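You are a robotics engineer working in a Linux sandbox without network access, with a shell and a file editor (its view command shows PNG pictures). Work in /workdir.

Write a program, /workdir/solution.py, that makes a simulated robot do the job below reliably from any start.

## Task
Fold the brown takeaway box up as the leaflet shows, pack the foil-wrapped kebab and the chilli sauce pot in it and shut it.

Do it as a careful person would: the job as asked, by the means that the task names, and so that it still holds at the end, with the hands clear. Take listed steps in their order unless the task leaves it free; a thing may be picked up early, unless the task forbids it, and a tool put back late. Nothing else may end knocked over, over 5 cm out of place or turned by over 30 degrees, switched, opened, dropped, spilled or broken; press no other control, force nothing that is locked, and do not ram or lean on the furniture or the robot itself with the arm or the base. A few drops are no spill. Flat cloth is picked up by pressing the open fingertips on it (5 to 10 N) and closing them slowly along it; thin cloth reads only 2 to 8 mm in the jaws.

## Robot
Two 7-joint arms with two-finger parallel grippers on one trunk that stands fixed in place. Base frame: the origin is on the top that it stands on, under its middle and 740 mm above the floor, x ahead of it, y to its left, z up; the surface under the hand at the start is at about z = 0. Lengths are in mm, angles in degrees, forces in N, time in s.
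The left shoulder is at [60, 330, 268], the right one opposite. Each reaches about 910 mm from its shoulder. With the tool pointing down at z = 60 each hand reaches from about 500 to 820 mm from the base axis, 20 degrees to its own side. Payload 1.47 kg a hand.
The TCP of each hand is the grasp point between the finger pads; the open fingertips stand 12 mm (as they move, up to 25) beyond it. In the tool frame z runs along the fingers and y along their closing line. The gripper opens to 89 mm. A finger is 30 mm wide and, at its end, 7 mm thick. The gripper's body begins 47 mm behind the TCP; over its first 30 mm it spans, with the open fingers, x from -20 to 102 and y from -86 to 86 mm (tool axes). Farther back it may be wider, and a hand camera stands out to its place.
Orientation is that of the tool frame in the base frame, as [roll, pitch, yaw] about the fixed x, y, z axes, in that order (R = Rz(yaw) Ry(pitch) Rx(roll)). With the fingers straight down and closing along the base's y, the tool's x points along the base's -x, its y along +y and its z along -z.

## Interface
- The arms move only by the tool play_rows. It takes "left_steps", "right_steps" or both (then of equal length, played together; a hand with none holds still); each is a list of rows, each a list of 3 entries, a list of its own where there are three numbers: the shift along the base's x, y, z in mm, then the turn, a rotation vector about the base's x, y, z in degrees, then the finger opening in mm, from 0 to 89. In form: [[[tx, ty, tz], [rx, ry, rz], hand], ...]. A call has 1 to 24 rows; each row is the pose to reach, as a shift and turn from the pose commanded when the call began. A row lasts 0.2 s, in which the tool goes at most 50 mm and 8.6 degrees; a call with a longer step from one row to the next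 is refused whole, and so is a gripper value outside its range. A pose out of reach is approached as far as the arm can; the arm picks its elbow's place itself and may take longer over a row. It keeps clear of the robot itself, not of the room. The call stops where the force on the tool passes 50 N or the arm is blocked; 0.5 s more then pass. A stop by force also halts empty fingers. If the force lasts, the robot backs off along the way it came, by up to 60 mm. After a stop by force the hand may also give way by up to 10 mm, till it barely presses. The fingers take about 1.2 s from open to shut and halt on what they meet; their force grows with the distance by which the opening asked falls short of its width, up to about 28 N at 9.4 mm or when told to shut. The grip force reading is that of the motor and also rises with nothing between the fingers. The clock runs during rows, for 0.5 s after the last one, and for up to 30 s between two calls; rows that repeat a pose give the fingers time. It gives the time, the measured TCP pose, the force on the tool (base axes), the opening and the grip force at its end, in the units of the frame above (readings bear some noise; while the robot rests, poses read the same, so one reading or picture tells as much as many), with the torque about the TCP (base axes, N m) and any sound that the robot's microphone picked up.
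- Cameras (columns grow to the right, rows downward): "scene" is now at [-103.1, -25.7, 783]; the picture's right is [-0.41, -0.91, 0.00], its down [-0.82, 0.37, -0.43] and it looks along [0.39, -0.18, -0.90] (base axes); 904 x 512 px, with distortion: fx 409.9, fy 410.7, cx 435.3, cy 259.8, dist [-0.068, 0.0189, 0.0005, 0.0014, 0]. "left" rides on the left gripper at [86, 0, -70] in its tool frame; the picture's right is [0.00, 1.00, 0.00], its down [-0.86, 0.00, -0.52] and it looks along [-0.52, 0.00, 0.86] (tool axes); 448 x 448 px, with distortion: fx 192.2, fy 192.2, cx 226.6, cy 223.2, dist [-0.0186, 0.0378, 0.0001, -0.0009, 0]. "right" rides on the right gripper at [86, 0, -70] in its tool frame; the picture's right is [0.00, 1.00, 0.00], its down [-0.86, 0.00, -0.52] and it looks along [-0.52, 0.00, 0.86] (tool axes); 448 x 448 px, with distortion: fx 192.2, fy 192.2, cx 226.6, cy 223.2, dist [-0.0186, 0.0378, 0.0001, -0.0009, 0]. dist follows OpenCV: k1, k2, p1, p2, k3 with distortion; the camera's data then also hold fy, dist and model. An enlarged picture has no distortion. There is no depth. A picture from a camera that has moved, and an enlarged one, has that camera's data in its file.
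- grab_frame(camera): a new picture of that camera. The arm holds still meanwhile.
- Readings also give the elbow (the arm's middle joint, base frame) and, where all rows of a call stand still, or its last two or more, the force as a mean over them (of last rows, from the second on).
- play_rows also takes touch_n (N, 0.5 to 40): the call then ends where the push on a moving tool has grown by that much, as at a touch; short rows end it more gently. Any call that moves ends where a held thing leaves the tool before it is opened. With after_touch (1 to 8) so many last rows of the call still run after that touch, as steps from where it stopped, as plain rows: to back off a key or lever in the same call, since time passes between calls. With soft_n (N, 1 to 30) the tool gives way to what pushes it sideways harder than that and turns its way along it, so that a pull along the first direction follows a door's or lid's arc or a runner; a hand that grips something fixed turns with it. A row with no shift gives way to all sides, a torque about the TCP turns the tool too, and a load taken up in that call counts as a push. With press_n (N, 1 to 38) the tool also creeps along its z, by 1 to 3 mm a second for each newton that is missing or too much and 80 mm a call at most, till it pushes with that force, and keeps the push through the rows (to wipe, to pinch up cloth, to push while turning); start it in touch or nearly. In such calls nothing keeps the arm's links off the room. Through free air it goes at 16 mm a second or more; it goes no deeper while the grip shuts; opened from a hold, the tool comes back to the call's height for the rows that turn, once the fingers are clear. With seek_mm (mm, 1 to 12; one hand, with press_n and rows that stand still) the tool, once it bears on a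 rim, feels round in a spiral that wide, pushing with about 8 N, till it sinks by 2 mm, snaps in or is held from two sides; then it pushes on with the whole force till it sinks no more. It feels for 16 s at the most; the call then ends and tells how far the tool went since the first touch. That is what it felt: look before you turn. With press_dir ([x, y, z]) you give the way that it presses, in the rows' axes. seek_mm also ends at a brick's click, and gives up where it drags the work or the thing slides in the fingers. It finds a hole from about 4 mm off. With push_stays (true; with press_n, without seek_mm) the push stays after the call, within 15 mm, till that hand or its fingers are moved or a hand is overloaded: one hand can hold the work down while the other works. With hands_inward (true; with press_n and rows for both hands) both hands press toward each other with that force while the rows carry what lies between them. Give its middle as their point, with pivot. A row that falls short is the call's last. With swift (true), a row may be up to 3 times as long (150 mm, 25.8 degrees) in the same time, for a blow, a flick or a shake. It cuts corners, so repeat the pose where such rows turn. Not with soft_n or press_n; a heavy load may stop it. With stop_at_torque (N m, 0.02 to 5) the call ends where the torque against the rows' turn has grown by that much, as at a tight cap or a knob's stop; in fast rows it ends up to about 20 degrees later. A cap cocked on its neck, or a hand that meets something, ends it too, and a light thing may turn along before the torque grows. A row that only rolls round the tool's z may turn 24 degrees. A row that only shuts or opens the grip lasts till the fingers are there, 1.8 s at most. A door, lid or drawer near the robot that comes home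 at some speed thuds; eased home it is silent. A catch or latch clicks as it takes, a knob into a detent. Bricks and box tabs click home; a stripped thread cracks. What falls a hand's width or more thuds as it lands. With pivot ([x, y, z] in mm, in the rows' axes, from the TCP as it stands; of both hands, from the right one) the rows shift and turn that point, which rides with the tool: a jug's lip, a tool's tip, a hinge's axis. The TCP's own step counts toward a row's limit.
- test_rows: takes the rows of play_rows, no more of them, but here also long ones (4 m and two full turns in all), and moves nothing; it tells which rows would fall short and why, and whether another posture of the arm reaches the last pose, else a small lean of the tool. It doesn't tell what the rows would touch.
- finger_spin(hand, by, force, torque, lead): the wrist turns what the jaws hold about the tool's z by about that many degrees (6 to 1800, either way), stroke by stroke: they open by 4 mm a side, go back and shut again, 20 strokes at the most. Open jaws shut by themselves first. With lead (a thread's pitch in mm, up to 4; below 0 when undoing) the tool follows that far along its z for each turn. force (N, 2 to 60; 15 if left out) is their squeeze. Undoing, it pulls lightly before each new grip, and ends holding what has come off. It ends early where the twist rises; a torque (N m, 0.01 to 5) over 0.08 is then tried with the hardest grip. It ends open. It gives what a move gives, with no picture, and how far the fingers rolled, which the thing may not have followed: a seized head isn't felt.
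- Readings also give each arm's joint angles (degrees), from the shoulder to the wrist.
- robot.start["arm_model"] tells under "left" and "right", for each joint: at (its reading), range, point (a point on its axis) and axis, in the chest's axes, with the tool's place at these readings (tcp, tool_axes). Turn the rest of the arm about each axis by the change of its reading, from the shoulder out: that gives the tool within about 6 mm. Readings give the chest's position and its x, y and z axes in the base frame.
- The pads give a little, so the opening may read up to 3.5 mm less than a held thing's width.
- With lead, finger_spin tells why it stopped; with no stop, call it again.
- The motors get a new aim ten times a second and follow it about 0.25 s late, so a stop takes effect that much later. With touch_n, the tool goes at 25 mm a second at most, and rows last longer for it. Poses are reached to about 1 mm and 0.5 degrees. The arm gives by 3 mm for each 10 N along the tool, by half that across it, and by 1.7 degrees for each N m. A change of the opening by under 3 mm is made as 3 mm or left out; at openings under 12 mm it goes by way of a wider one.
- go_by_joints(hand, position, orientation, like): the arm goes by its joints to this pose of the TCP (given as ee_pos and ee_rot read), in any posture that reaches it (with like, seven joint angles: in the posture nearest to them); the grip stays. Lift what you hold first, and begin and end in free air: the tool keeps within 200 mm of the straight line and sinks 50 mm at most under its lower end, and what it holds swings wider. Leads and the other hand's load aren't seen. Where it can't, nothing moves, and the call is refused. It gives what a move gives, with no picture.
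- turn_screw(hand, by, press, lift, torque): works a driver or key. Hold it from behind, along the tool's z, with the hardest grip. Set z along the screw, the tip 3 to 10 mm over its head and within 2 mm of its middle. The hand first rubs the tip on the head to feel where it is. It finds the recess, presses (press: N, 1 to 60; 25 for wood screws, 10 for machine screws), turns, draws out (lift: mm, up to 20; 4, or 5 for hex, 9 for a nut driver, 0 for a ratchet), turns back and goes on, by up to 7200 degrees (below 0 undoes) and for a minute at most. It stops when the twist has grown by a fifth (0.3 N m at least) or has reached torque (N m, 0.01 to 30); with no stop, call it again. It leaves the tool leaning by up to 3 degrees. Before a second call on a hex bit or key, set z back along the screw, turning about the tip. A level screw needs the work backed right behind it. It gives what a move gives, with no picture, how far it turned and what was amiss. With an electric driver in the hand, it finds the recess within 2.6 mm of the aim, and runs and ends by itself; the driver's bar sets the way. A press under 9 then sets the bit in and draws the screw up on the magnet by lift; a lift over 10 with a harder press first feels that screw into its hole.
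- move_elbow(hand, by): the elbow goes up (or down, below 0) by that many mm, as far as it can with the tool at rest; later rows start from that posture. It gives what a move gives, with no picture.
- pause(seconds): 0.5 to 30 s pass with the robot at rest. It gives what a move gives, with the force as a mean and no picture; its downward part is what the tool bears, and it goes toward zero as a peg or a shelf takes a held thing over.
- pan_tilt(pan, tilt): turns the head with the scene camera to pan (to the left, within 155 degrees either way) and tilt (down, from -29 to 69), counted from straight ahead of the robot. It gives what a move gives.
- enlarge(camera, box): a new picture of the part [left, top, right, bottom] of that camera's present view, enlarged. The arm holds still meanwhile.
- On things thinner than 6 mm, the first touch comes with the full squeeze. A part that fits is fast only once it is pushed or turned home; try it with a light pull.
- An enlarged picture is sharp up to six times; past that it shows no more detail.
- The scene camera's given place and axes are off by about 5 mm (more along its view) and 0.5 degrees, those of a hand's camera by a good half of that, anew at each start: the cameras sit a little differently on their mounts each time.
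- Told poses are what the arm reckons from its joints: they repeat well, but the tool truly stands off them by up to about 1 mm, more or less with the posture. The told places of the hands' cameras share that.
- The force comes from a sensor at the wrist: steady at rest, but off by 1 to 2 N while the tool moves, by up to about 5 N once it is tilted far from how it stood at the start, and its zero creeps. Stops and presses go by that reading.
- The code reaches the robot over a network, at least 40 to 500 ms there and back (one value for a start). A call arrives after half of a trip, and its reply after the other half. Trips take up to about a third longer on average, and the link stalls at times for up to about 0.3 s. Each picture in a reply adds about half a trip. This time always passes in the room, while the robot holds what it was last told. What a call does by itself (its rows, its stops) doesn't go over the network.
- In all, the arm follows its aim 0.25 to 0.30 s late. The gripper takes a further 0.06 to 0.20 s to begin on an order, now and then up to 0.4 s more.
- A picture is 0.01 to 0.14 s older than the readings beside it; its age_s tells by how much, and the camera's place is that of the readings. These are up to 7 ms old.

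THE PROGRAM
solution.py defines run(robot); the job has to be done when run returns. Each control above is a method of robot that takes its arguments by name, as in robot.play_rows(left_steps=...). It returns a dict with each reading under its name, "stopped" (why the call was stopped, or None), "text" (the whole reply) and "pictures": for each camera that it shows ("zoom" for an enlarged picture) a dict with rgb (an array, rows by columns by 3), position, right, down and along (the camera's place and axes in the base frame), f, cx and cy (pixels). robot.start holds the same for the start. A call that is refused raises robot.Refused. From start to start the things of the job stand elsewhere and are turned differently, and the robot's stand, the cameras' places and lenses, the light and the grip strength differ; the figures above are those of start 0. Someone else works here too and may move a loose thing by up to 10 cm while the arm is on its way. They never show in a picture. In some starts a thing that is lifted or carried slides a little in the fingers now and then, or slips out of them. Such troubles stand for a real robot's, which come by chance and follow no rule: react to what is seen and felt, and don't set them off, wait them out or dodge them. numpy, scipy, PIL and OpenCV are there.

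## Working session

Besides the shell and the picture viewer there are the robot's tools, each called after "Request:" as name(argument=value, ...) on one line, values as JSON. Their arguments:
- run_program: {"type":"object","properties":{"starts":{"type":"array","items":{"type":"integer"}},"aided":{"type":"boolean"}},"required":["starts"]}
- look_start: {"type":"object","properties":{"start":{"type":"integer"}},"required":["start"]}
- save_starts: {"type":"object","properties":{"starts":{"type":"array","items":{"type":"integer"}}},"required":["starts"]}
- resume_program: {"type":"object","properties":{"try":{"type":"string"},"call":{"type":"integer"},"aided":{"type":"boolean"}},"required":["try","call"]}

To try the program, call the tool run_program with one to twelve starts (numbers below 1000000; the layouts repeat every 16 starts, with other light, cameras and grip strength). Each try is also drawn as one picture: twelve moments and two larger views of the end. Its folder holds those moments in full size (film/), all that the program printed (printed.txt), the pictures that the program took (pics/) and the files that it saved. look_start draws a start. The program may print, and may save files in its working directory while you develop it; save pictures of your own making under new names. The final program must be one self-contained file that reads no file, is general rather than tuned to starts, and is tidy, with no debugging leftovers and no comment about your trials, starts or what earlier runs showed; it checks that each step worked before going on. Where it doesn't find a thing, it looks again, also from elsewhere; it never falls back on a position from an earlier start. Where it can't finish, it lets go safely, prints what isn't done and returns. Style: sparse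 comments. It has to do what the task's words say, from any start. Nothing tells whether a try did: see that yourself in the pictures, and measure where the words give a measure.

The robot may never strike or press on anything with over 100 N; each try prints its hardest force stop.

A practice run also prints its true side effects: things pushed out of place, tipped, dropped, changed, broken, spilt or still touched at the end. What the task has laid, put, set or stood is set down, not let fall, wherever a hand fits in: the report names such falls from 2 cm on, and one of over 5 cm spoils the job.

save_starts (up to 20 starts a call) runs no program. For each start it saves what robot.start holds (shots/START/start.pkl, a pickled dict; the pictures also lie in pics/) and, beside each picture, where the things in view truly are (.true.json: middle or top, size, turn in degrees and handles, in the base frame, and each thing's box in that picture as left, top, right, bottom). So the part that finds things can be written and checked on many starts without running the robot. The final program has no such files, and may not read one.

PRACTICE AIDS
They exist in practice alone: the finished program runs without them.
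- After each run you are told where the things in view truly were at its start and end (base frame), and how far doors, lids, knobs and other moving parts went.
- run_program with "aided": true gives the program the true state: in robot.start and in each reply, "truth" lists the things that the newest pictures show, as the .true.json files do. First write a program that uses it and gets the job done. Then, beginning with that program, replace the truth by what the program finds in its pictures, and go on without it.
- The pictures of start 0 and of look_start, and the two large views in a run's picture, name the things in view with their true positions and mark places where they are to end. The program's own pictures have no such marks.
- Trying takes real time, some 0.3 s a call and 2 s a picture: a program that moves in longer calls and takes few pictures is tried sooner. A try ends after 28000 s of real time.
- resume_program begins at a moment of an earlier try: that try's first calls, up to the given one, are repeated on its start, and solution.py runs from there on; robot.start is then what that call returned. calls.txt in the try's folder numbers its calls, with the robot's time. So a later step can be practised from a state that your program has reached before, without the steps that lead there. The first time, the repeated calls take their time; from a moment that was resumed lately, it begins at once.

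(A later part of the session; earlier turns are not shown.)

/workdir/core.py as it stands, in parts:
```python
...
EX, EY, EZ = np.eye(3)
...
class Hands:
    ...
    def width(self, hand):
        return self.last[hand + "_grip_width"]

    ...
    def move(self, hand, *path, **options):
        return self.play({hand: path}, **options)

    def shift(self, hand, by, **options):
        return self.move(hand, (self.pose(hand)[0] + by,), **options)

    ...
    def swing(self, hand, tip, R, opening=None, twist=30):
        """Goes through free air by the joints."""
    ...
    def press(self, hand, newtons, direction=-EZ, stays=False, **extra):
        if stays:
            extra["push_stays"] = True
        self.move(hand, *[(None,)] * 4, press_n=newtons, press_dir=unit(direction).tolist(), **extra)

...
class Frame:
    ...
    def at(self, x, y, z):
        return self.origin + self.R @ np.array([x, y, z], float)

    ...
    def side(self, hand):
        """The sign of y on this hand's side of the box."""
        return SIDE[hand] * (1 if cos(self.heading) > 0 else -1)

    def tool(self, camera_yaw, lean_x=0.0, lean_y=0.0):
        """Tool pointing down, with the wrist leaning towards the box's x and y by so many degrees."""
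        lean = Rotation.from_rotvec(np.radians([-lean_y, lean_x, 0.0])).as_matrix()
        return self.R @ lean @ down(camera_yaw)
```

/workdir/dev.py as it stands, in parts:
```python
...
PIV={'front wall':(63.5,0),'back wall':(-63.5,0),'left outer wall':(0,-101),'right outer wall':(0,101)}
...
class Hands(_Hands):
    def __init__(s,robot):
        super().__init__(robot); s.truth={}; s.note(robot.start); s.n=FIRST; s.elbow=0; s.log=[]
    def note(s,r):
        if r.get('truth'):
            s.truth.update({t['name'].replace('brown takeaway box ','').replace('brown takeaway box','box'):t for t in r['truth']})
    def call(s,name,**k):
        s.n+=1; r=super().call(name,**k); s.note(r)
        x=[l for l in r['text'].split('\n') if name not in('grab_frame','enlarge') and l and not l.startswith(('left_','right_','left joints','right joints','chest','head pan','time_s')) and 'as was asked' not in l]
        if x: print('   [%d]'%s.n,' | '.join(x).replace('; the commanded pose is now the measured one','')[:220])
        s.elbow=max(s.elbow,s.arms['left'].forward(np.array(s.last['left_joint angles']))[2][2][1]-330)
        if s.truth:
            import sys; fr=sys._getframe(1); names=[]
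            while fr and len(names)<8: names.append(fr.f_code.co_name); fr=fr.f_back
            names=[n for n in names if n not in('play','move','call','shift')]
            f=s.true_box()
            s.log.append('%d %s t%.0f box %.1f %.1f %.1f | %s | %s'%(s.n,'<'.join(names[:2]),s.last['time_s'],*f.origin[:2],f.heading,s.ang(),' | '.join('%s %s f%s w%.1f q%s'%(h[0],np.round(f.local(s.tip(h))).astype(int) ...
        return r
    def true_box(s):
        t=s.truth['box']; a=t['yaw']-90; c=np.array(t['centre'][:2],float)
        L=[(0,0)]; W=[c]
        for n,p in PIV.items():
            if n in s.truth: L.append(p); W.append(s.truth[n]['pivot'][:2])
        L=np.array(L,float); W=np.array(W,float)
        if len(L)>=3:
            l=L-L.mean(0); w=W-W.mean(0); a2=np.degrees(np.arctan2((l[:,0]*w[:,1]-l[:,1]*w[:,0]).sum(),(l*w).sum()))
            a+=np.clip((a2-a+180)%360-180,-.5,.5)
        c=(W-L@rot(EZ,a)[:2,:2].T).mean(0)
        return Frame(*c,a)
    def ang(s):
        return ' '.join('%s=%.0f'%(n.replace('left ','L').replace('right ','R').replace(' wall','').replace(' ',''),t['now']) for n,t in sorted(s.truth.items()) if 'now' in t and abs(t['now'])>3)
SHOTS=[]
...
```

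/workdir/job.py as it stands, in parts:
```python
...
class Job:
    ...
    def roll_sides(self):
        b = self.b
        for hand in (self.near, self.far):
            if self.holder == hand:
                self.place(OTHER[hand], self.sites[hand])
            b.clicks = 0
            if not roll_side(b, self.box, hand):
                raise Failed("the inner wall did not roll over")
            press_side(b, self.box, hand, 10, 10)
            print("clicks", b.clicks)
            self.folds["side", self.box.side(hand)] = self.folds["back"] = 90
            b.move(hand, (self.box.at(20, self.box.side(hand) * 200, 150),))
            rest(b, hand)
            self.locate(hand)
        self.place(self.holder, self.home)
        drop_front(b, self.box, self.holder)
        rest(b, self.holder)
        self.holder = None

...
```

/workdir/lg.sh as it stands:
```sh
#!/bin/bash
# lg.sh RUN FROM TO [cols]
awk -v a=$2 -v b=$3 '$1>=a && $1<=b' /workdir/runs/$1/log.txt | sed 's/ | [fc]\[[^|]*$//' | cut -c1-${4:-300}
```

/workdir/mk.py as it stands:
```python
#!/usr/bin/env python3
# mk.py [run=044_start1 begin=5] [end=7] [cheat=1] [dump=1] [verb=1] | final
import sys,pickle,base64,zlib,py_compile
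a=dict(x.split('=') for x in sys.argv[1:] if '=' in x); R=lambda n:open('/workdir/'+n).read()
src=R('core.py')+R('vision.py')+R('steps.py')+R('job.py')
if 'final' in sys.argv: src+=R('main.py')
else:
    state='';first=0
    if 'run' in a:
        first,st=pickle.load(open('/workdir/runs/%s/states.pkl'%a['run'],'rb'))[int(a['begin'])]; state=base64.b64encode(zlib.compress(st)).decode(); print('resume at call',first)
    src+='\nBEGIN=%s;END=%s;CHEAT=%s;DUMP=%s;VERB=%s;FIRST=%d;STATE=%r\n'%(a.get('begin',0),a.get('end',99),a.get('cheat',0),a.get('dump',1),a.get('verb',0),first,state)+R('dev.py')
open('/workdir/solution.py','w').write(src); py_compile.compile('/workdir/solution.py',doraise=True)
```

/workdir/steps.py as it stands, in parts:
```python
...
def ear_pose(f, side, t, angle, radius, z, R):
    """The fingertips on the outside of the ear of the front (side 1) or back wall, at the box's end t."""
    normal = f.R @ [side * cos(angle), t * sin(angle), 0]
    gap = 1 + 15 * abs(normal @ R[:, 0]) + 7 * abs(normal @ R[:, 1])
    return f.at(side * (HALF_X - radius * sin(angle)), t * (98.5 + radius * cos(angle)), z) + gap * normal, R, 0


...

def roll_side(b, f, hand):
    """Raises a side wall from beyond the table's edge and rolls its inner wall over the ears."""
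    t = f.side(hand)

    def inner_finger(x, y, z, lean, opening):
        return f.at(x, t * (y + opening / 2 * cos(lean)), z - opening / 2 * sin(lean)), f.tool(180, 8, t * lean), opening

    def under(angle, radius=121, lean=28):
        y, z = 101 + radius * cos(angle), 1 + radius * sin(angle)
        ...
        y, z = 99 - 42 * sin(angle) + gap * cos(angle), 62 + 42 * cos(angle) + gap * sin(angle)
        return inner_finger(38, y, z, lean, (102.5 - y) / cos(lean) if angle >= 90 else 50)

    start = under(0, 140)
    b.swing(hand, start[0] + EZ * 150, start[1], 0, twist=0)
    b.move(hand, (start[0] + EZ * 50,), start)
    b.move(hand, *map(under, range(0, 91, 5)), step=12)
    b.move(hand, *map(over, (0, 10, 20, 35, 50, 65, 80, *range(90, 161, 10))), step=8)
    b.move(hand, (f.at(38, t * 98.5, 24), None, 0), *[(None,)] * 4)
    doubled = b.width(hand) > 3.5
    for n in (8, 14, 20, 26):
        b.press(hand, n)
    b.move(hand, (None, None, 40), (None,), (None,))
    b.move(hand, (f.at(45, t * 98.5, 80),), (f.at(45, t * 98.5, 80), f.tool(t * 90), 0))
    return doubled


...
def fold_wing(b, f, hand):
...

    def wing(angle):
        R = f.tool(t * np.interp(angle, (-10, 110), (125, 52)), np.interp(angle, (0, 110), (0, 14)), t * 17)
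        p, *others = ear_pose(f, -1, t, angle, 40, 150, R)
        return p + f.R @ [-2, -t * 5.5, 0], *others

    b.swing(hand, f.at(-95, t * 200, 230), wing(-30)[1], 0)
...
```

```bash
cd /workdir && ./lg.sh 046_start1 159 170 235 | sed 's/ q\[[^]]*\]//g; s/ box [^|]*|//; s/| r \[.*//'; ./lg.sh 046_start1 188 215 335 | sed 's/ q\[[^]]*\]//g; s/Lbackear.*Lwalltop=[0-9]*//'
```

```text
159 roll_side<roll_sides t386 back=81 front=90 Lbackear=91 Lfrontear=90 Linner=6 Louter=88 Lwalltop=6 Rbackear=91 Rfrontear=90 | l [38, -103, 98] f[-0.7, -1.0, 0.4] w0.0 
160 roll_side<roll_sides t389 back=81 front=90 Lbackear=92 Lfrontear=90 Linner=13 Louter=90 Lwalltop=38 Rbackear=91 Rfrontear=90 | l [38, -91, 79] f[-0.5, -1.7, 0.8] w49.9 
161 roll_side<roll_sides t392 back=84 front=90 Lbackear=89 Lfrontear=90 Linner=84 Louter=89 Lwalltop=79 Rbackear=91 Rfrontear=90 | l [38, -93, 25] f[0.2, 0.5, 1.2] w19.1 
162 roll_side<roll_sides t394 back=84 front=90 Lbackear=90 Lfrontear=90 Linner=108 Louter=90 Lwalltop=72 Rbackear=91 Rfrontear=90 | l [38, -99, 23] f[0.4, -0.6, 0.3] w6.4 
163 press<roll_side t395 back=84 front=90 Lbackear=90 Lfrontear=90 Linner=108 Louter=90 Lwalltop=72 Rbackear=91 Rfrontear=90 | l [38, -99, 23] f[0.8, -1.7, 5.8] w6.4 
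164 press<roll_side t396 back=84 front=90 Lbackear=90 Lfrontear=90 Linner=108 Louter=90 Lwalltop=72 Rbackear=91 Rfrontear=90 | l [38, -99, 23] f[3.7, -3.1, 12.9] w6.4 
165 press<roll_side t398 back=84 front=90 Lbackear=90 Lfrontear=90 Linner=108 Louter=90 Lwalltop=72 Rbackear=91 Rfrontear=90 | l [38, -99, 23] f[5.9, -4.6, 18.9] w6.4 
166 press<roll_side t399 back=84 front=90 Lbackear=90 Lfrontear=90 Linner=108 Louter=90 Lwalltop=73 Rbackear=91 Rfrontear=90 | l [38, -99, 23] f[7.2, -5.7, 22.3] w6.4 
167 roll_side<roll_sides t402 back=84 front=90 Lbackear=89 Lfrontear=90 Linner=96 Louter=89 Lwalltop=64 Rbackear=91 Rfrontear=90 | l [38, -99, 15] f[-0.1, 0.2, 0.6] w40.5 
168 roll_side<roll_sides t406 back=84 front=90 Lbackear=88 Lfrontear=90 Linner=69 Louter=41 Lwalltop=44 Rbackear=91 Rfrontear=90 | l [46, -100, 73] f[-0.2, -0.3, 0.3] w0.0 
169 press_side<roll_sides t407 back=84 front=90 Lbackear=87 Lfrontear=90 Linner=73 Louter=41 Lwalltop=47 Rbackear=91 Rfrontear=90 | l [11, -99, 65] f[0.5, 0.1, 1.7] w0.0 
170 touch<press_side t408 back=84 front=90 Lbackear=88 Lfrontear=90 Linner=73 Louter=41 Lwalltop=46 Rbackear=91 Rfrontear=90 | l [11, -99, 65] f[0.2, -0.3, 1.0] w0.0 
188 grip<swing t437 box 345.6 29.4 -165.2 | back=85 front=89  Rbackear=91 Rfrontear=90 | l [64, -71, 37] f[-1.1, 0.6, 3.2] w2.0 | r [81, 366, 300] f[0.2, 0.3, 0.0] w0.0
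189 swing<roll_side t438 box 345.4 29.6 -165.2 | back=85 front=90  Rbackear=91 Rfrontear=90 | l [64, -71, 37] f[-0.5, -0.3, 4.4] w2.0 | r [-25, 244, 127] f[0.1, -0.0, -0.5] w0.0
190 roll_side<roll_sides t440 box 345.4 29.6 -165.2 | back=85 front=90  Rbackear=91 Rfrontear=90 | l [64, -71, 37] f[0.2, -0.1, 4.1] w2.0 | r [-24, 243, -23] f[-0.1, -0.3, -0.2] w0.0
191 roll_side<roll_sides t443 box 344.6 29.2 -165.5 | back=84 front=90  Rbackear=91 Rfrontear=90 Rinner=10 Router=21 Rwalltop=10 | l [64, -71, 37] f[-0.0, -1.6, 5.1] w2.0 | r [37, 209, 38] f[-0.3, 0.7, -0.3] w0.0
192 roll_side<roll_sides t446 box 345.0 29.4 -165.1 | back=84 front=90  Rbackear=91 Rfrontear=90 Rinner=5 Router=88 Rwalltop=6 | l [64, -71, 37] f[-0.1, -1.0, 4.7] w2.0 | r [39, 103, 99] f[0.3, 0.5, -0.3] w0.0
193 roll_side<roll_sides t449 box 345.0 29.4 -165.1 | back=84 front=90  Rbackear=91 Rfrontear=90 Rinner=14 Router=90 Rwalltop=36 | l [64, -71, 37] f[-0.1, -1.0, 4.9] w2.0 | r [38, 91, 80] f[0.2, 1.5, 0.4] w49.9
194 roll_side<roll_sides t452 box 345.2 29.2 -165.3 | back=84 front=90  Rbackear=90 Rfrontear=90 Rinner=60 Router=90 Rwalltop=102 | l [64, -71, 37] f[-0.3, -0.3, 3.9] w2.0 | r [39, 93, 25] f[1.0, -0.7, 0.8] w18.7
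195 roll_side<roll_sides t454 box 345.6 29.2 -165.1 | back=84 front=90  Rbackear=90 Rfrontear=90 Rinner=108 Router=90 Rwalltop=72 | l [64, -71, 37] f[-0.1, -0.4, 4.1] w2.0 | r [38, 99, 24] f[-0.1, 1.1, 1.8] w6.4
196 press<roll_side t455 box 345.6 29.2 -165.1 | back=84 front=90  Rbackear=90 Rfrontear=90 Rinner=108 Router=90 Rwalltop=72 | l [64, -71, 37] f[-0.3, -0.7, 4.1] w2.0 | r [38, 99, 25] f[1.4, 3.2, 8.4] w6.4
197 press<roll_side t457 box 345.6 29.2 -165.1 | back=84 front=90  Rbackear=90 Rfrontear=90 Rinner=108 Router=90 Rwalltop=72 | l [64, -71, 37] f[-0.7, -0.6, 3.6] w2.0 | r [38, 98, 25] f[3.6, 4.4, 14.8] w6.4
198 press<roll_side t458 box 345.6 29.4 -165.1 | back=84 front=90  Rbackear=90 Rfrontear=90 Rinner=108 Router=90 Rwalltop=72 | l [64, -71, 37] f[-0.6, -1.3, 4.2] w2.0 | r [38, 98, 24] f[6.1, 6.0, 20.7] w6.4
199 press<roll_side t460 box 345.8 29.8 -165.2 | back=84 front=90  Rbackear=90 Rfrontear=90 Rinner=106 Router=90 Rwalltop=74 | l [64, -71, 37] f[-1.3, -1.2, 3.6] w2.0 | r [38, 98, 24] f[7.5, 5.5, 23.7] w6.4
200 roll_side<roll_sides t462 box 345.2 28.8 -165.3 | back=84 front=90  Rbackear=90 Rfrontear=90 Rinner=102 Router=90 Rwalltop=77 | l [64, -71, 37] f[0.1, -0.4, 3.4] w2.0 | r [38, 98, 16] f[0.5, 0.2, -0.1] w40.5
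201 roll_side<roll_sides t466 box 345.2 28.8 -165.3 | back=84 front=90  Rbackear=90 Rfrontear=90 Rinner=102 Router=90 Rwalltop=78 | l [64, -71, 37] f[-0.4, -0.7, 4.3] w2.0 | r [46, 99, 72] f[0.2, 0.3, -0.1] w0.0
202 press_side<roll_sides t467 box 345.2 28.8 -165.3 | back=84 front=90  Rbackear=90 Rfrontear=90 Rinner=102 Router=90 Rwalltop=78 | l [64, -71, 37] f[-0.1, -0.5, 3.7] w2.0 | r [10, 98, 64] f[0.3, 0.4, 0.0] w0.0
203 touch<press_side t469 box 345.0 29.0 -165.5 | back=84 front=90  Rbackear=90 Rfrontear=90 Rinner=91 Router=90 Rwalltop=88 | l [64, -71, 37] f[0.0, -0.3, 1.1] w2.0 | r [10, 99, 62] f[0.4, 0.3, -0.1] w0.0
204 press<press_side t470 box 345.2 29.2 -165.3 | back=84 front=90  Rbackear=91 Rfrontear=90 Rinner=91 Router=90 Rwalltop=88 | l [64, -71, 37] f[-1.0, 0.1, 0.2] w2.0 | r [10, 98, 62] f[2.4, 1.0, 9.2] w0.0
205 leave<press_side t472 box 345.2 29.2 -165.3 | back=84 front=90  Rbackear=90 Rfrontear=90 Rinner=91 Router=90 Rwalltop=88 | l [64, -71, 37] f[-0.4, -0.2, 0.7] w2.0 | r [11, 98, 79] f[0.1, 0.2, -0.1] w0.0
206 roll_sides<run t473 box 345.4 29.2 -165.4 | back=87 front=90  Rbackear=90 Rfrontear=90 Rinner=91 Router=90 Rwalltop=88 | l [64, -71, 37] f[-0.4, -0.2, 0.7] w2.0 | r [19, 201, 150] f[0.2, -0.1, -0.2] w0.0
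207 swing<rest t476 box 345.4 29.0 -165.3 | back=87 front=90  Rbackear=90 Rfrontear=90 Rinner=91 Router=90 Rwalltop=88 | l [64, -71, 37] f[-0.3, -0.0, 0.3] w2.0 | r [81, 365, 300] f[0.2, 0.6, -0.2] w0.0
208 zoom<locate t476 box 345.4 29.0 -165.3 | back=87 front=90  Rbackear=90 Rfrontear=90 Rinner=91 Router=90 Rwalltop=88 | l [64, -71, 37] f[-0.3, -0.0, 0.3] w2.0 | r [81, 365, 300] f[0.2, 0.6, -0.2] w0.0
209 look<locate t476 box 345.4 29.0 -165.3 | back=87 front=90  Rbackear=90 Rfrontear=90 Rinner=91 Router=90 Rwalltop=88 | l [64, -71, 37] f[-0.3, -0.0, 0.3] w2.0 | r [81, 365, 300] f[0.2, 0.6, -0.2] w0.0
210 carry<place t477 box 314.4 9.6 -179.5 | back=87 front=90  Rbackear=90 Rfrontear=90 Rinner=91 Router=90 Rwalltop=88 | l [78, -65, 37] f[-0.2, 0.0, 0.6] w2.0 | r [-42, 355, 300] f[0.3, 0.3, -0.1] w0.0
211 zoom<locate t477 box 314.4 9.6 -179.5 | back=87 front=90  Rbackear=90 Rfrontear=90 Rinner=91 Router=90 Rwalltop=88 | l [78, -65, 37] f[-0.2, 0.0, 0.6] w2.0 | r [-42, 355, 300] f[0.3, 0.3, -0.1] w0.0
212 look<locate t477 box 314.4 9.8 -179.5 | back=87 front=90  Rbackear=90 Rfrontear=90 Rinner=91 Router=90 Rwalltop=88 | l [78, -65, 37] f[-0.2, 0.0, 0.6] w2.0 | r [-42, 355, 300] f[0.3, 0.3, -0.1] w0.0
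213 drop_front<roll_sides t480 box 314.4 9.8 -179.5 | back=87 front=90  Rbackear=90 Rfrontear=90 Rinner=91 Router=90 Rwalltop=88 | l [78, -65, 37] f[-0.4, 0.0, 0.4] w40.0 | r [-42, 355, 300] f[0.1, 0.2, -0.1] w0.0
214 drop_front<roll_sides t482 box 314.4 9.8 -179.5 | back=87 front=90  Rbackear=90 Rfrontear=90 Rinner=91 Router=90 Rwalltop=88 | l [15, -191, 131] f[-0.2, 0.1, 0.4] w40.0 | r [-42, 355, 300] f[0.1, -0.0, 0.0] w0.0
215 swing<rest t485 box 300.2 4.0 -180.0 | back=87 front=90  Rbackear=90 Rfrontear=90 Rinner=91 Router=90 Rwalltop=88 | l [-60, -341, 300] f[-0.4, 0.0, 0.3] w40.0 | r [-60, 349, 300] f[0.4, -0.0, -0.1] w0.0
```

```bash
cd /workdir && python3 - <<'E'
s=open('steps.py').read()
s=s.replace("""    b.move(hand, (f.at(38, t * 98.5, 24), None, 0), *[(None,)] * 4)
    doubled = b.width(hand) > 3.5
    for n in (8, 14, 20, 26):
        b.press(hand, n)
""","""    b.move(hand, (f.at(38, t * 98.5, 24), None, 3), *[(None,)] * 4)
    doubled = b.width(hand) > 4.5
    for n in range(4):
        b.shift(hand, -EZ * 4, step=2)
""")
open('steps.py','w').write(s)
s=open('dev.py').read()
s=s.replace("""            s.truth.update({t['name'].replace('brown takeaway box ','').replace('brown takeaway box','box'):t for t in r['truth']})""",
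"""            new={t['name'].replace('brown takeaway box ','').replace('brown takeaway box','box'):t for t in r['truth']}
            s.truth.update(new); s.fresh=set(new)""")
s=s.replace("""        L=[(0,0)]; W=[c]
        for n,p in PIV.items():
            if n in s.truth: L.append(p); W.append(s.truth[n]['pivot'][:2])
""","""        L=[(0,0)]; W=[c]
        for n,p in PIV.items():
            if n in s.fresh: L.append(p); W.append(s.truth[n]['pivot'][:2])
        if 'box' not in s.fresh and len(L)>1: L=L[1:]; W=W[1:]
""")
s=s.replace("if len(L)>=3:\n","if len(L)>=2:\n").replace("a+=np.clip((a2-a+180)%360-180,-.5,.5)","a+=np.clip((a2-a+180)%360-180,-.5,.5) if 'box' in s.fresh else (a2-a+180)%360-180")
s=s.replace("s.truth={}; s.note","s.truth={}; s.fresh=set(); s.note")
s=s.replace("""('%s=%.0f'%(n.replace""","""('%s=%.0f'%(n.replace""").replace("t['now']) for n,t in sorted","t['now'])+'?'*(n not in s.fresh) for n,t in sorted")
open('dev.py','w').write(s)
E
grep -n "fresh" dev.py | cut -c1-200; ./mk.py run=045_start1 begin=6 end=7 cheat=1 verb=1
```

```text
7:        super().__init__(robot); s.truth={}; s.fresh=set(); s.note(robot.start); s.n=FIRST; s.elbow=0; s.log=[]
11:            s.truth.update(new); s.fresh=set(new)
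28:            if n in s.fresh: L.append(p); W.append(s.truth[n]['pivot'][:2])
29:        if 'box' not in s.fresh and len(L)>1: L=L[1:]; W=W[1:]
33:            a+=np.clip((a2-a+180)%360-180,-.5,.5) if 'box' in s.fresh else (a2-a+180)%360-180
37:        return ' '.join('%s=%.0f'%(n.replace('left ','L').replace('right ','R').replace(' wall','').replace(' ',''),t['now'])+'?'*(n not in s.fresh) for n,t in sorted(s.truth.items()) if 'now' in t
resume at call 154
```

Request:
resume_program(try="045_start1", call=154, aided=true)

```text
start 1: the program ran to its end; ended at 445 s after 36 calls; force stops 1, the hardest at 50 N; side effects: tk box front is still touched; picture: runs/047_start1/film.png
truly, at the start (base frame, mm): brown takeaway box middle [207.0, 136.0, 1.0], turned 91.0 degrees; foil-wrapped kebab middle [280.0, -190.0, 15.0], turned 116.0 degrees; brown takeaway box inside top [203.0, 136.0, 2.0], turned 91.0 degrees; chilli sauce pot middle [213.0, 473.0, 14.0], turned -95.0 degrees; pickle pot middle [85.0, 490.0, 14.0], turned 90.0 degrees; brown takeaway box left front ear middle [302.0, 12.0, 1.0], turned to -0.0 degrees (shut 90.0, open 0.0); brown takeaway box front wall middle [300.0, 139.0, 1.0], turned to 0.0 degrees (shut 90.0, open 0.0); brown takeaway box left outer wall middle [210.0, 6.0, 1.0], turned to 0.0 degrees (shut 90.0, open 0.0); brown takeaway box left wall top middle [211.0, -27.0, 1.0], turned to 0.0 degrees (shut 90.0, open 0.0); garlic sauce pot middle [285.0, 490.0, 14.0], turned 90.0 degrees; brown takeaway box left inner wall middle [212.0, -59.0, 1.0], turned to 0.0 degrees (shut 90.0, open 0.0); brown takeaway box right front ear middle [295.0, 266.0, 1.0], turned to -0.0 degrees (shut 90.0, open 0.0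); brown takeaway box right outer wall middle [203.0, 267.0, 1.0], turned to 0.0 degrees (shut 90.0, open 0.0); brown takeaway box left back ear middle [118.0, 7.0, 1.0], turned to 0.0 degrees (shut 90.0, open 0.0); brown takeaway box back wall middle [113.0, 134.0, 1.0], turned to -0.0 degrees (shut 90.0, open 0.0); brown takeaway box right wall top middle [203.0, 300.0, 1.0], turned to 0.0 degrees (shut 90.0, open 0.0)
truly, at the end (base frame, mm): brown takeaway box middle [349.0, 15.0, 1.0], turned -86.0 degrees; foil-wrapped kebab middle [310.0, -320.0, 15.0], turned 150.0 degrees; brown takeaway box inside top [353.0, 16.0, 2.0], turned -86.0 degrees; chilli sauce pot middle [213.0, 473.0, 14.0], turned -95.0 degrees; brown takeaway box left front ear middle [298.0, 110.0, 36.0], turned to 90.3 degrees (shut 90.0, open 0.0); brown takeaway box right inner wall middle [363.0, -179.0, 1.0], turned to 0.1 degrees (shut 90.0, open 0.0); brown takeaway box front wall middle [278.0, 10.0, 30.0], turned to 74.8 degrees (shut 90.0, open 0.0); brown takeaway box left inner wall middle [340.0, 134.0, 64.0], turned to 62.3 degrees (shut 90.0, open 0.0); brown takeaway box right wall top middle [360.0, -148.0, 1.0], turned to -0.2 degrees (shut 90.0, open 0.0); brown takeaway box left outer wall middle [340.0, 137.0, 22.0], turned to 44.3 degrees (shut 90.0, open 0.0); brown takeaway box left wall top middle [338.0, 159.0, 45.0], turned to 41.2 degrees (shut 90.0, open 0.0); brown takeaway box left back ear middle [380.0, 116.0, 32.0], turned to 90.8 degrees (shut 90.0, open 0.0); brown takeaway box right outer wall middle [358.0, -115.0, 1.0], turned to 0.1 degrees (shut 90.0, open 0.0); brown takeaway box right back ear middle [394.0, -80.0, 32.0], turned to 90.7 degrees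 (shut 90.0, open 0.0); brown takeaway box back wall middle [415.0, 20.0, 31.0], turned to 84.4 degrees (shut 90.0, open 0.0); brown takeaway box right front ear middle [312.0, -86.0, 36.0], turned to 89.7 degrees (shut 90.0, open 0.0)
truly, parts that move: brown takeaway box left front ear turns from 90 (shut) to 0 (open) degrees: -0 at the start, -0 to 95.2 on the way, 90.3 at the end; brown takeaway box front wall turns from 90 (shut) to 0 (open) degrees: 0 at the start, 0 to 90.3 on the way, 74.8 at the end; brown takeaway box left outer wall turns from 90 (shut) to 0 (open) degrees: 0 at the start, 0 to 90.4 on the way, 44.3 at the end; brown takeaway box left wall top turns from 90 (shut) to 0 (open) degrees: 0 at the start, 0 to 74 on the way, 41.2 at the end; brown takeaway box left inner wall turns from 90 (shut) to 0 (open) degrees: 0 at the start, 0 to 107.8 on the way, 62.3 at the end; brown takeaway box right front ear turns from 90 (shut) to 0 (open) degrees: -0 at the start, -0 to 89.8 on the way, 89.7 at the end; brown takeaway box right outer wall turns from 90 (shut) to 0 (open) degrees: 0 at the start, 0 to 0.3 on the way, 0.1 at the end; brown takeaway box left back ear turns from 90 (shut) to 0 (open) degrees: 0 at the start, 0 to 99.3 on the way, 90.8 at the end
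clicks 0
 #176 loc l 0.0 0.0 0.0 > -1.5 2.0 -0.1
 #187 loc r 3.8 -14.9 11.0 > 0.1 2.6 -0.0
   [190] stops so far: 1, the hardest at 50 N | stopped in row 6 (right hand): the force on the tool passed its limit at 50 N (the readings are from after the stop)
  File "solution.py", line 1261, in roll_sides
    if not roll_side(b, self.box, hand):
           ~~~~~~~~~^^^^^^^^^^^^^^^^^^^
  File "solution.py", line 768, in roll_side
    b.move(hand, (start[0] + EZ * 50,), start)
    ~~~~~~^^^^^^^^^^^^^^^^^^^^^^^^^^^^^^^^^^^^
  File "solution.py", line 212, in move
    return self.play({hand: path}, **options)
           ~~~~~~~~~^^^^^^^^^^^^^^^^^^^^^^^^^
  File "solution.py", line 207, in play
    raise Failed("the arm stopped: " + (stopped or reply["text"].split("out of reach")[1][:160]))
<run_path>.Failed: the arm stopped: stopped in row 6 (right hand): the force on the tool passed its limit at 50 N (the readings are from after the stop); the commanded pose is now the measured one

189 swing<roll_side t443 box 348.7 15.3 -176.1 | back=84 front=75 Lbackear=91 Lfrontear=90 Linner=62 Louter=44 Lwalltop=41 Rbackear=91? Rfrontear=90 | l [79, -72, 36] f[-0.3, 0.0, 0.4] w28.4 q[3, -13, 50, 158, 19, 32, 142] | r [-25, 242, 127] f[0.0, 0.3, -0.4] w0.0 q[2, -22, 0, 157, 41, 46, -32] | f[310.0, -320.0, 15.0] y150.0 t0 c[213.0, 473.0, 14.0] y-95.0 t0
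190 roll_side<roll_sides t445 box 348.8 15.4 -176.0 | back=84 front=75 Lbackear=91 Lfrontear=90 Linner=62 Louter=44 Lwalltop=41 Rbackear=91 Rfrontear=90 | l [79, -72, 36] f[-0.2, 0.1, 0.6] w28.4 q[3, -13, 50, 158, 19, 32, 142] | r [-25, 244, 4] f[1.2, 1.1, 4.5] w0.0 q[8, 3, -1, 156, 69, 30, -61] | f[310.0, -320.0, 15.0] y150.0 t0 c[213.0, 473.0, 14.0] y-95.0 t0
```

```bash
cd /workdir && ./lg.sh 047_start1 160 170 235 | sed 's/ q\[[^]]*\]//g; s/ box [^|]*|//; s/| r \[.*//'; ./lg.sh 047_start1 177 188 335 | sed 's/ q\[[^]]*\]//g; s/Lbackear.*Rfrontear=[0-9]*//'; ./lg.sh 046_start1 177 188 335 | sed 's/ q\[[^]]*\]//g; s/Lbackear.*Rfrontear=[0-9]*//'
```

```text
160 roll_side<roll_sides t389 back=81 front=90 Lbackear=92 Lfrontear=90 Linner=13 Louter=90 Lwalltop=38 Rbackear=91 Rfrontear=90 | l [37, -91, 80] f[-0.7, -1.7, 0.8] w49.9 
161 roll_side<roll_sides t392 back=83 front=90 Lbackear=89 Lfrontear=90 Linner=88 Louter=89 Lwalltop=74 Rbackear=91 Rfrontear=90 | l [38, -93, 26] f[-0.3, 0.0, 0.7] w19.6 
162 roll_side<roll_sides t394 back=84 front=90 Lbackear=90 Lfrontear=90 Linner=108 Louter=90 Lwalltop=72 Rbackear=91 Rfrontear=90 | l [38, -99, 23] f[-0.2, -2.4, 0.4] w6.4 
163 roll_side<roll_sides t395 back=84 front=90 Lbackear=90 Lfrontear=90 Linner=108 Louter=90 Lwalltop=72 Rbackear=91 Rfrontear=90 | l [38, -99, 23] f[3.0, -3.2, 8.2] w6.4 
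164 roll_side<roll_sides t396 back=84 front=90 Lbackear=90 Lfrontear=90 Linner=108 Louter=90 Lwalltop=73 Rbackear=91 Rfrontear=90 | l [37, -99, 21] f[3.3, -3.5, 12.4] w6.4 
165 roll_side<roll_sides t397 back=84 front=90 Lbackear=90 Lfrontear=90 Linner=107 Louter=90 Lwalltop=73 Rbackear=91 Rfrontear=90 | l [36, -99, 17] f[1.5, -3.9, 12.5] w6.4 
166 roll_side<roll_sides t398 back=84 front=90 Lbackear=90 Lfrontear=90 Linner=106 Louter=90 Lwalltop=74 Rbackear=91 Rfrontear=90 | l [35, -99, 14] f[1.0, -4.5, 13.1] w6.4 
167 roll_side<roll_sides t401 back=84 front=90 Lbackear=89 Lfrontear=90 Linner=97 Louter=89 Lwalltop=65 Rbackear=91 Rfrontear=90 | l [38, -98, 8] f[-0.2, 0.3, 0.6] w40.0 
168 roll_side<roll_sides t405 back=84 front=90 Lbackear=88 Lfrontear=90 Linner=62 Louter=51 Lwalltop=41 Rbackear=91 Rfrontear=90 | l [44, -98, 80] f[-0.2, -0.3, 0.3] w0.0 
169 press_side<roll_sides t406 back=84? front=90 Lbackear=88 Lfrontear=90 Linner=66 Louter=52 Lwalltop=44 Rbackear=91 Rfrontear=90 | l [9, -98, 72] f[0.0, -0.1, 0.5] w0.0 
170 touch<press_side t409 back=84? front=90 Lbackear=89 Lfrontear=90 Linner=70 Louter=52 Lwalltop=45 Rbackear=91 Rfrontear=90 | l [9, -97, 66] f[-0.1, -0.3, 0.6] w0.0 
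177 grip<swing t418 box 344.0 -29.4 -195.0 | back=85 front=90  | l [82, -366, 300] f[-0.4, -0.1, 0.3] w49.5 | r [64, 70, 37] f[-0.1, 0.2, -0.3] w2.0
178 swing<take_front t420 box 344.0 -29.4 -195.0 | back=85 front=90  | l [15, -190, 130] f[-0.2, -0.3, 0.4] w49.5 | r [64, 70, 37] f[-0.1, 0.2, -0.1] w2.0
179 take_front<place t423 box 340.0 -25.8 -192.6 | back=85 front=90  | l [57, -69, 40] f[-3.3, 0.8, 5.2] w53.7 | r [64, 70, 37] f[3.9, 0.9, 0.8] w2.4
180 take_front<place t424 box 343.4 -28.4 -194.5 | back=85 front=90  | l [62, -70, 39] f[-0.8, 0.5, 1.3] w28.4 | r [63, 70, 37] f[1.1, -0.2, 0.2] w2.0
181 pinch<take_front t430 box 343.6 -28.8 -194.6 | back=85 front=90  | l [62, -70, 36] f[-0.1, -0.2, 3.2] w28.4 | r [63, 70, 37] f[0.4, -0.1, 0.2] w2.0
182 drop_front<place t432 box 343.6 -28.8 -194.6 | back=85 front=90  | l [62, -70, 37] f[-0.1, -0.1, 3.3] w28.4 | r [63, 70, 37] f[0.1, 0.4, 0.0] w40.0
183 drop_front<place t435 box 343.7 -28.9 -194.5 | back=85 front=90  | l [62, -70, 37] f[0.2, -0.6, 3.7] w28.4 | r [16, 190, 131] f[0.1, 0.5, 0.1] w40.0
184 swing<rest t438 box 343.6 -28.8 -194.6 | back=85 front=90  | l [62, -70, 37] f[0.5, -0.4, 3.9] w28.4 | r [-96, 302, 300] f[0.3, -0.0, 0.1] w40.0
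185 carry<place t440 box 348.8 15.4 -176.0 | back=84 front=74  | l [79, -72, 36] f[-0.3, 0.1, 0.3] w28.4 | r [14, 361, 300] f[0.1, 0.4, 0.1] w40.0
186 zoom<locate t440 box 348.8 15.4 -176.0 | back=84 front=74  | l [79, -72, 36] f[-0.3, 0.1, 0.3] w28.4 | r [14, 361, 300] f[0.1, 0.4, 0.1] w40.0
187 look<locate t440 box 348.8 15.4 -176.0 | back=84 front=74  | l [79, -72, 36] f[-0.3, 0.1, 0.3] w28.4 | r [14, 361, 300] f[0.1, 0.4, 0.1] w40.0
188 grip<swing t442 box 348.8 15.4 -176.0 | back=84 front=74  | l [79, -72, 36] f[-0.1, -0.3, 0.4] w28.4 | r [14, 361, 300] f[0.2, 0.4, 0.2] w0.0
177 grip<swing t417 box 344.0 -29.6 -195.0 | back=85 front=90  | l [82, -366, 300] f[-0.1, -0.0, 0.2] w50.4 | r [64, 70, 37] f[-0.0, 0.1, -0.1] w2.0
178 swing<take_front t420 box 344.0 -29.6 -195.0 | back=85 front=90  | l [15, -190, 130] f[-0.3, -0.3, 0.6] w50.4 | r [64, 70, 37] f[0.1, 0.1, 0.2] w2.0
179 take_front<place t422 box 344.0 -29.6 -195.0 | back=85 front=90  | l [68, -70, 36] f[-0.6, -0.2, 1.0] w50.4 | r [64, 70, 37] f[0.1, 0.4, 0.0] w2.0
180 take_front<place t423 box 344.0 -29.6 -195.0 | back=85 front=90  | l [64, -71, 39] f[-0.1, -0.2, 0.3] w20.5 | r [64, 70, 37] f[0.3, 0.4, -0.1] w2.0
181 pinch<take_front t426 box 344.2 -29.8 -195.0 | back=85 front=90  | l [64, -71, 36] f[0.3, -0.7, 3.5] w2.0 | r [64, 70, 37] f[0.1, 0.5, -0.1] w2.0
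182 drop_front<place t427 box 343.8 -30.0 -195.4 | back=85 front=90  | l [64, -70, 37] f[0.1, -0.6, 3.3] w2.0 | r [63, 70, 37] f[0.1, 0.1, -0.1] w40.0
183 drop_front<place t430 box 343.8 -30.0 -195.4 | back=85 front=90  | l [64, -71, 37] f[-0.4, -0.1, 3.4] w2.0 | r [14, 190, 131] f[-0.2, 0.5, -0.4] w40.0
184 swing<rest t433 box 343.8 -30.0 -195.4 | back=85 front=90  | l [64, -71, 37] f[-0.2, -0.1, 3.6] w2.0 | r [-99, 299, 300] f[0.0, 0.3, -0.2] w40.0
185 carry<place t435 box 345.6 29.2 -165.4 | back=85 front=89  | l [64, -71, 37] f[-0.9, 0.3, 3.6] w2.0 | r [81, 366, 300] f[0.1, 0.4, -0.1] w40.0
186 zoom<locate t435 box 345.6 29.2 -165.4 | back=85 front=89  | l [64, -71, 37] f[-0.9, 0.3, 3.6] w2.0 | r [81, 366, 300] f[0.1, 0.4, -0.1] w40.0
187 look<locate t435 box 345.6 29.2 -165.4 | back=85 front=89  | l [64, -71, 37] f[-0.9, 0.3, 3.6] w2.0 | r [81, 366, 300] f[0.1, 0.4, -0.1] w40.0
188 grip<swing t437 box 345.6 29.4 -165.2 | back=85 front=89  | l [64, -71, 37] f[-1.1, 0.6, 3.2] w2.0 | r [81, 366, 300] f[0.2, 0.3, 0.0] w0.0
```

```bash
cd /workdir
python3 - <<'E'
s=open('mk.py').read()
s=s.replace("if 'final' in sys.argv","if 'chunk' in a: src=src.replace('min(24, 170 // turn)','min(%s, 170 // turn)'%a['chunk'])\nif 'final' in sys.argv")
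s=s.replace("    src+='\\nBEGIN","    src+='\\nSTOP=%s'%a.get('stop',99999)\n    src+='\\nBEGIN")
open('mk.py','w').write(s)
s=open('dev.py').read()
s=s.replace("        s.n+=1; r=","        if s.n>=STOP: raise SystemError('stop')\n        s.n+=1; r=")
open('dev.py','w').write(s)
E
./mk.py run=045_start1 begin=5 end=6 cheat=1 verb=1 chunk=3 stop=150
```

```text
resume at call 108
```

Request:
resume_program(try="045_start1", call=108, aided=true)

```text
start 1: the program ran to its end; ended at 305 s after 42 calls; force stops 0; side effects: tk box front is still touched; tk box right front ear is still touched; picture: runs/048_start1/film.png
truly, at the start (base frame, mm): brown takeaway box middle [207.0, 136.0, 1.0], turned 91.0 degrees; foil-wrapped kebab middle [280.0, -190.0, 15.0], turned 116.0 degrees; brown takeaway box inside top [203.0, 136.0, 2.0], turned 91.0 degrees; chilli sauce pot middle [213.0, 473.0, 14.0], turned -95.0 degrees; pickle pot middle [85.0, 490.0, 14.0], turned 90.0 degrees; brown takeaway box left front ear middle [302.0, 12.0, 1.0], turned to -0.0 degrees (shut 90.0, open 0.0); brown takeaway box front wall middle [300.0, 139.0, 1.0], turned to 0.0 degrees (shut 90.0, open 0.0); brown takeaway box left outer wall middle [210.0, 6.0, 1.0], turned to 0.0 degrees (shut 90.0, open 0.0); brown takeaway box left wall top middle [211.0, -27.0, 1.0], turned to 0.0 degrees (shut 90.0, open 0.0); garlic sauce pot middle [285.0, 490.0, 14.0], turned 90.0 degrees; brown takeaway box left inner wall middle [212.0, -59.0, 1.0], turned to 0.0 degrees (shut 90.0, open 0.0); brown takeaway box right front ear middle [295.0, 266.0, 1.0], turned to -0.0 degrees (shut 90.0, open 0.0); brown takeaway box right outer wall middle [203.0, 267.0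, 1.0], turned to 0.0 degrees (shut 90.0, open 0.0); brown takeaway box left back ear middle [118.0, 7.0, 1.0], turned to 0.0 degrees (shut 90.0, open 0.0); brown takeaway box back wall middle [113.0, 134.0, 1.0], turned to -0.0 degrees (shut 90.0, open 0.0); brown takeaway box right wall top middle [203.0, 300.0, 1.0], turned to 0.0 degrees (shut 90.0, open 0.0)
truly, at the end (base frame, mm): brown takeaway box middle [345.0, 30.0, 1.0], turned -75.0 degrees; foil-wrapped kebab middle [310.0, -320.0, 15.0], turned 150.0 degrees; brown takeaway box inside top [349.0, 31.0, 2.0], turned -75.0 degrees; chilli sauce pot middle [213.0, 473.0, 14.0], turned -95.0 degrees; brown takeaway box right front ear middle [316.0, -54.0, 30.0], turned to 150.7 degrees (shut 90.0, open 0.0); brown takeaway box left front ear middle [246.0, 134.0, 30.0], turned to -11.1 degrees (shut 90.0, open 0.0); brown takeaway box right back ear middle [408.0, -55.0, 33.0], turned to 90.8 degrees (shut 90.0, open 0.0); brown takeaway box right outer wall middle [379.0, -97.0, 1.0], turned to 0.0 degrees (shut 90.0, open 0.0); brown takeaway box front wall middle [284.0, 14.0, 31.0], turned to 89.8 degrees (shut 90.0, open 0.0); brown takeaway box right wall top middle [387.0, -128.0, 1.0], turned to -0.2 degrees (shut 90.0, open 0.0); brown takeaway box left outer wall middle [312.0, 156.0, 1.0], turned to 0.1 degrees (shut 90.0, open 0.0); brown takeaway box back wall middle [411.0, 47.0, 31.0], turned to 82.1 degrees (shut 90.0, open 0.0); brown takeaway box left wall top middle [304.0, 188.0, 1.0], turned to -0.0 degrees (shut 90.0, open 0.0); brown takeaway box right inner wall middle [395.0, -159.0, 1.0], turned to 0.1 degrees (shut 90.0, open 0.0); brown takeaway box right lid wing middle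 [452.0, -61.0, 125.0], turned to 0.1 degrees (shut 90.0, open 0.0); brown takeaway box left inner wall middle [296.0, 219.0, 1.0], turned to -0.0 degrees (shut 90.0, open 0.0)
truly, parts that move: brown takeaway box left front ear turns from 90 (shut) to 0 (open) degrees: -0 at the start, -24.8 to -0 on the way, -11.1 at the end; brown takeaway box front wall turns from 90 (shut) to 0 (open) degrees: 0 at the start, 0 to 150.9 on the way, 89.8 at the end; brown takeaway box left outer wall turns from 90 (shut) to 0 (open) degrees: 0 at the start, 0 to 0.2 on the way, 0.1 at the end; brown takeaway box left wall top turns from 90 (shut) to 0 (open) degrees: 0 at the start, 0 to 0 on the way, -0 at the end; brown takeaway box left inner wall turns from 90 (shut) to 0 (open) degrees: 0 at the start, 0 to 0 on the way, -0 at the end; brown takeaway box right front ear turns from 90 (shut) to 0 (open) degrees: -0 at the start, -24.8 to 150.9 on the way, 150.7 at the end; brown takeaway box right outer wall turns from 90 (shut) to 0 (open) degrees: 0 at the start, -1.2 to 0.2 on the way, 0 at the end; brown takeaway box left back ear turns from 90 (shut) to 0 (open) degrees: 0 at the start, -26.4 to 0.4 on the way, -12.1 at the end
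 #112 loc r 1.3 -0.5 0.4 > 0.5 3.2 0.1
  File "solution.py", line 745, in fold_ears
    b.move(hand, *map(front, (125, 100, 70)), front(60, 60, 90), (f.at(10, t * 210, 140),), step=15)
    ~~~~~~^^^^^^^^^^^^^^^^^^^^^^^^^^^^^^^^^^^^^^^^^^^^^^^^^^^^^^^^^^^^^^^^^^^^^^^^^^^^^^^^^^^^^^^^^^
  File "solution.py", line 212, in move
    return self.play({hand: path}, **options)
           ~~~~~~~~~^^^^^^^^^^^^^^^^^^^^^^^^^
  File "solution.py", line 192, in play
    reply = self.call("play_rows", **steps, **options)
  File "solution.py", line 1345, in call
    if s.n>=STOP: raise SystemError('stop')
                  ^^^^^^^^^^^^^^^^^^^^^^^^^
SystemError: stop

149 fold_ears<fold_ears t293 box 345.4 29.8 -165.4 | back=82 front=90 Lbackear=-12? Lfrontear=-11 Rbackear=91 Rfrontear=151 | l [65, -70, 36] f[0.2, -0.4, 0.1] w2.0 q[-11, -18, 67, 157, 31, 35, 133] | r [26, 70, 13] f[-0.1, 1.1, 0.1] w0.0 q[30, 9, 15, 144, -5, 29, -95] | f[310.0, -320.0, 15.0] y150.0 t0 c[213.0, 473.0, 14.0] y-95.0 t0
150 fold_ears<fold_ears t305 box 345.4 29.8 -165.4 | back=82 front=90 Lbackear=-12? Lfrontear=-11 Rbackear=91 Rfrontear=151 | l [65, -70, 36] f[0.0, -0.3, 0.1] w2.0 q[-11, -18, 67, 157, 30, 35, 133] | r [26, 70, 13] f[-0.4, 0.9, 0.1] w0.0 q[30, 9, 15, 144, -5, 29, -95] | f[310.0, -320.0, 15.0] y150.0 t0 c[213.0, 473.0, 14.0] y-95.0 t0
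```

```bash
cd /workdir && ./lg.sh 048_start1 113 150 235 | sed 's/ q\[[^]]*\]//g; s/ box [^|]*|//; s/| l \[[^|]*//; s/fold_ears<fold_ears//; s/front=90 Lbackear=-12?* Lfrontear=-11?*//'
```

```text
113 grip<swing t238 back=89  Rbackear=-12? Rfrontear=-11 | r [80, 366, 300] f[-0.0, 0.2, -0.1] w0.0
114 swing<fold_ears t240 back=89  Rbackear=-12 Rfrontear=-11? | r [-30, 235, 130] f[-0.1, -0.6, -0.2
115  t241 back=89  Rbackear=-12 Rfrontear=-11? | r [-84, 213, 63] f[0.0, 0.0, -0.4
116  t242 back=89  Rbackear=-12 Rfrontear=-11? | r [-100, 181, 32] f[-0.3, -0.2,
117  t243 back=89  Rbackear=-12 Rfrontear=-11? | r [-98, 132, 15] f[-0.4, -0.1, 
118  t244 back=89  Rbackear=-6 Rfrontear=-11? | r [-85, 142, 16] f[-0.4, 0.0, -0
119  t245 back=89  Rbackear=8 Rfrontear=-11 | r [-72, 147, 15] f[-0.4, -0.2, -0.2]
120  t246 back=89  Rbackear=22 Rfrontear=-11 | r [-60, 146, 15] f[-0.6, 0.1, -0.7
121  t248 back=89  Rbackear=38 Rfrontear=-11 | r [-46, 143, 15] f[-0.6, 0.1, -0.6
122  t249 back=89  Rbackear=53 Rfrontear=-11 | r [-35, 137, 15] f[-0.3, 0.4, -0.7
123  t250 back=89  Rbackear=68 Rfrontear=-11 | r [-25, 129, 15] f[-0.3, 0.2, 0.0]
124  t251 back=88  Rbackear=82 Rfrontear=-11 | r [-19, 118, 15] f[-0.3, 0.6, -0.
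125  t252 back=87  Rbackear=97 Rfrontear=-11 | r [-15, 107, 15] f[-0.0, 0.6, -0.
126  t254 back=86  Rbackear=116 Rfrontear=-11 | r [-15, 91, 15] f[0.6, 0.6, -0.3
127  t255 back=83  Rbackear=139 Rfrontear=-11 | r [-22, 74, 16] f[0.3, 0.3, -0.2
128  t256 back=82  Rbackear=152 Rfrontear=-11 | r [-29, 64, 15] f[0.0, 0.4, -0.2
129  t269 back=82  Rbackear=152 Rfrontear=-11 | r [-30, 64, 15] f[0.4, -0.2, -0.
130  t270 back=82  Rbackear=120 Rfrontear=-11 | r [-18, 88, 16] f[-0.3, 0.3, -0.
131  t271 back=82  Rbackear=96 Rfrontear=-11 | r [-17, 108, 15] f[0.0, -0.3, 0.0
132  t272 back=82  Rbackear=91 Rfrontear=-11 | r [-21, 122, 15] f[0.1, -0.1, -0.2
133  t274 back=82  Rbackear=91 Rfrontear=-11 | r [10, 140, 30] f[0.0, -0.2, -0.5
134  t275 back=82  Rbackear=91 Rfrontear=-11 | r [38, 144, 51] f[0.0, 0.1, 0.0] 
135  t276 back=82  Rbackear=91 Rfrontear=-11 | r [66, 148, 71] f[0.2, -0.1, -0.6
136  t277 back=82  Rbackear=91 Rfrontear=-11 | r [85, 151, 85] f[-0.3, 0.3, 0.1]
137  t278 back=82  Rbackear=91 Rfrontear=-11 | r [89, 145, 85] f[0.0, 0.5, 0.1] w
138  t279 back=82  Rbackear=91 Rfrontear=-11 | r [92, 139, 85] f[0.2, 0.3, -0.2]
139  t281 back=82  Rbackear=91 Rfrontear=-11 | r [97, 134, 85] f[0.1, 0.4, 0.3] 
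140  t282 back=82  Rbackear=91 Rfrontear=-11 | r [101, 128, 85] f[-0.1, 0.2, 0.0
141  t283 back=82  Rbackear=91 Rfrontear=-11 | r [101, 128, 13] f[0.3, -0.1, 0.1
142  t284 back=82  Rbackear=91 Rfrontear=-7 | r [85, 140, 13] f[0.1, 0.4, 0.0] w
143  t286 back=82  Rbackear=91 Rfrontear=13 | r [69, 146, 13] f[0.5, 0.6, -0.1] 
144  t287 back=82  Rbackear=91 Rfrontear=35 | r [52, 143, 13] f[0.9, 0.5, -0.4] 
145  t288 back=82  Rbackear=91 Rfrontear=59 | r [34, 135, 13] f[0.5, 0.5, -0.2] 
146  t289 back=82  Rbackear=91 Rfrontear=82 | r [22, 121, 13] f[0.1, 0.6, 0.0] w
147  t290 back=82  Rbackear=91 Rfrontear=105 | r [17, 103, 13] f[0.1, 0.9, 0.0] 
148  t292 back=82  Rbackear=91 Rfrontear=127 | r [18, 85, 13] f[0.0, 0.8, -0.1] w
149  t293 back=82  Rbackear=91 Rfrontear=151 | r [26, 70, 13] f[-0.1, 1.1, 0.1] w
150  t305 back=82  Rbackear=91 Rfrontear=151 | r [26, 70, 13] f[-0.4, 0.9, 0.1] w
```

```bash
cd /workdir && python3 - <<'E'
s=open('steps.py').read()
s=s.replace("""    for n in range(4):
        b.shift(hand, -EZ * 4, step=2)
""","""    b.shift(hand, -EZ * 10, step=2)
""")
s=s.replace('''def roll_side(''','''def wing_pose(f, t, angle):
    R = f.tool(t * np.interp(angle, (-10, 110), (125, 52)), np.interp(angle, (0, 110), (0, 14)), t * 17)
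    return ear_pose(f, -1, t, angle, 40, 150, R)[0] + f.R @ [-2, -t * 5.5, 0], R, 0


def right_back(b, f, hand):
    """Nudges the back wall upright by the lid's wing. If it leans back, its ear jams the side wall."""
    t, ahead = f.side(hand), f.R[:, 0]
    p, R, _ = wing_pose(f, t, 0)
    b.swing(hand, f.at(-110, t * 200, 230), R, 0)
    b.move(hand, (f.at(-120, t * 185, 200),), (p - 40 * ahead,))
    b.move(hand, (p + 14 * ahead,), (None,), (None,), step=8)
    b.move(hand, (p - 15 * ahead,), (f.at(-95, t * 210, 170),))


def roll_side(''')
s=s.replace('''    def wing(angle):
        R = f.tool(t * np.interp(angle, (-10, 110), (125, 52)), np.interp(angle, (0, 110), (0, 14)), t * 17)
        p, *others = ear_pose(f, -1, t, angle, 40, 150, R)
        return p + f.R @ [-2, -t * 5.5, 0], *others
''','''    def wing(angle):
        return wing_pose(f, t, angle)
''')
open('steps.py','w').write(s)
s=open('job.py').read()
s=s.replace("""            b.clicks = 0
""","""            b.clicks = 0
            right_back(b, self.box, hand)
""")
open('job.py','w').write(s)
E
./mk.py run=045_start1 begin=6 end=11 cheat=1 verb=1
```

```text
resume at call 154
```

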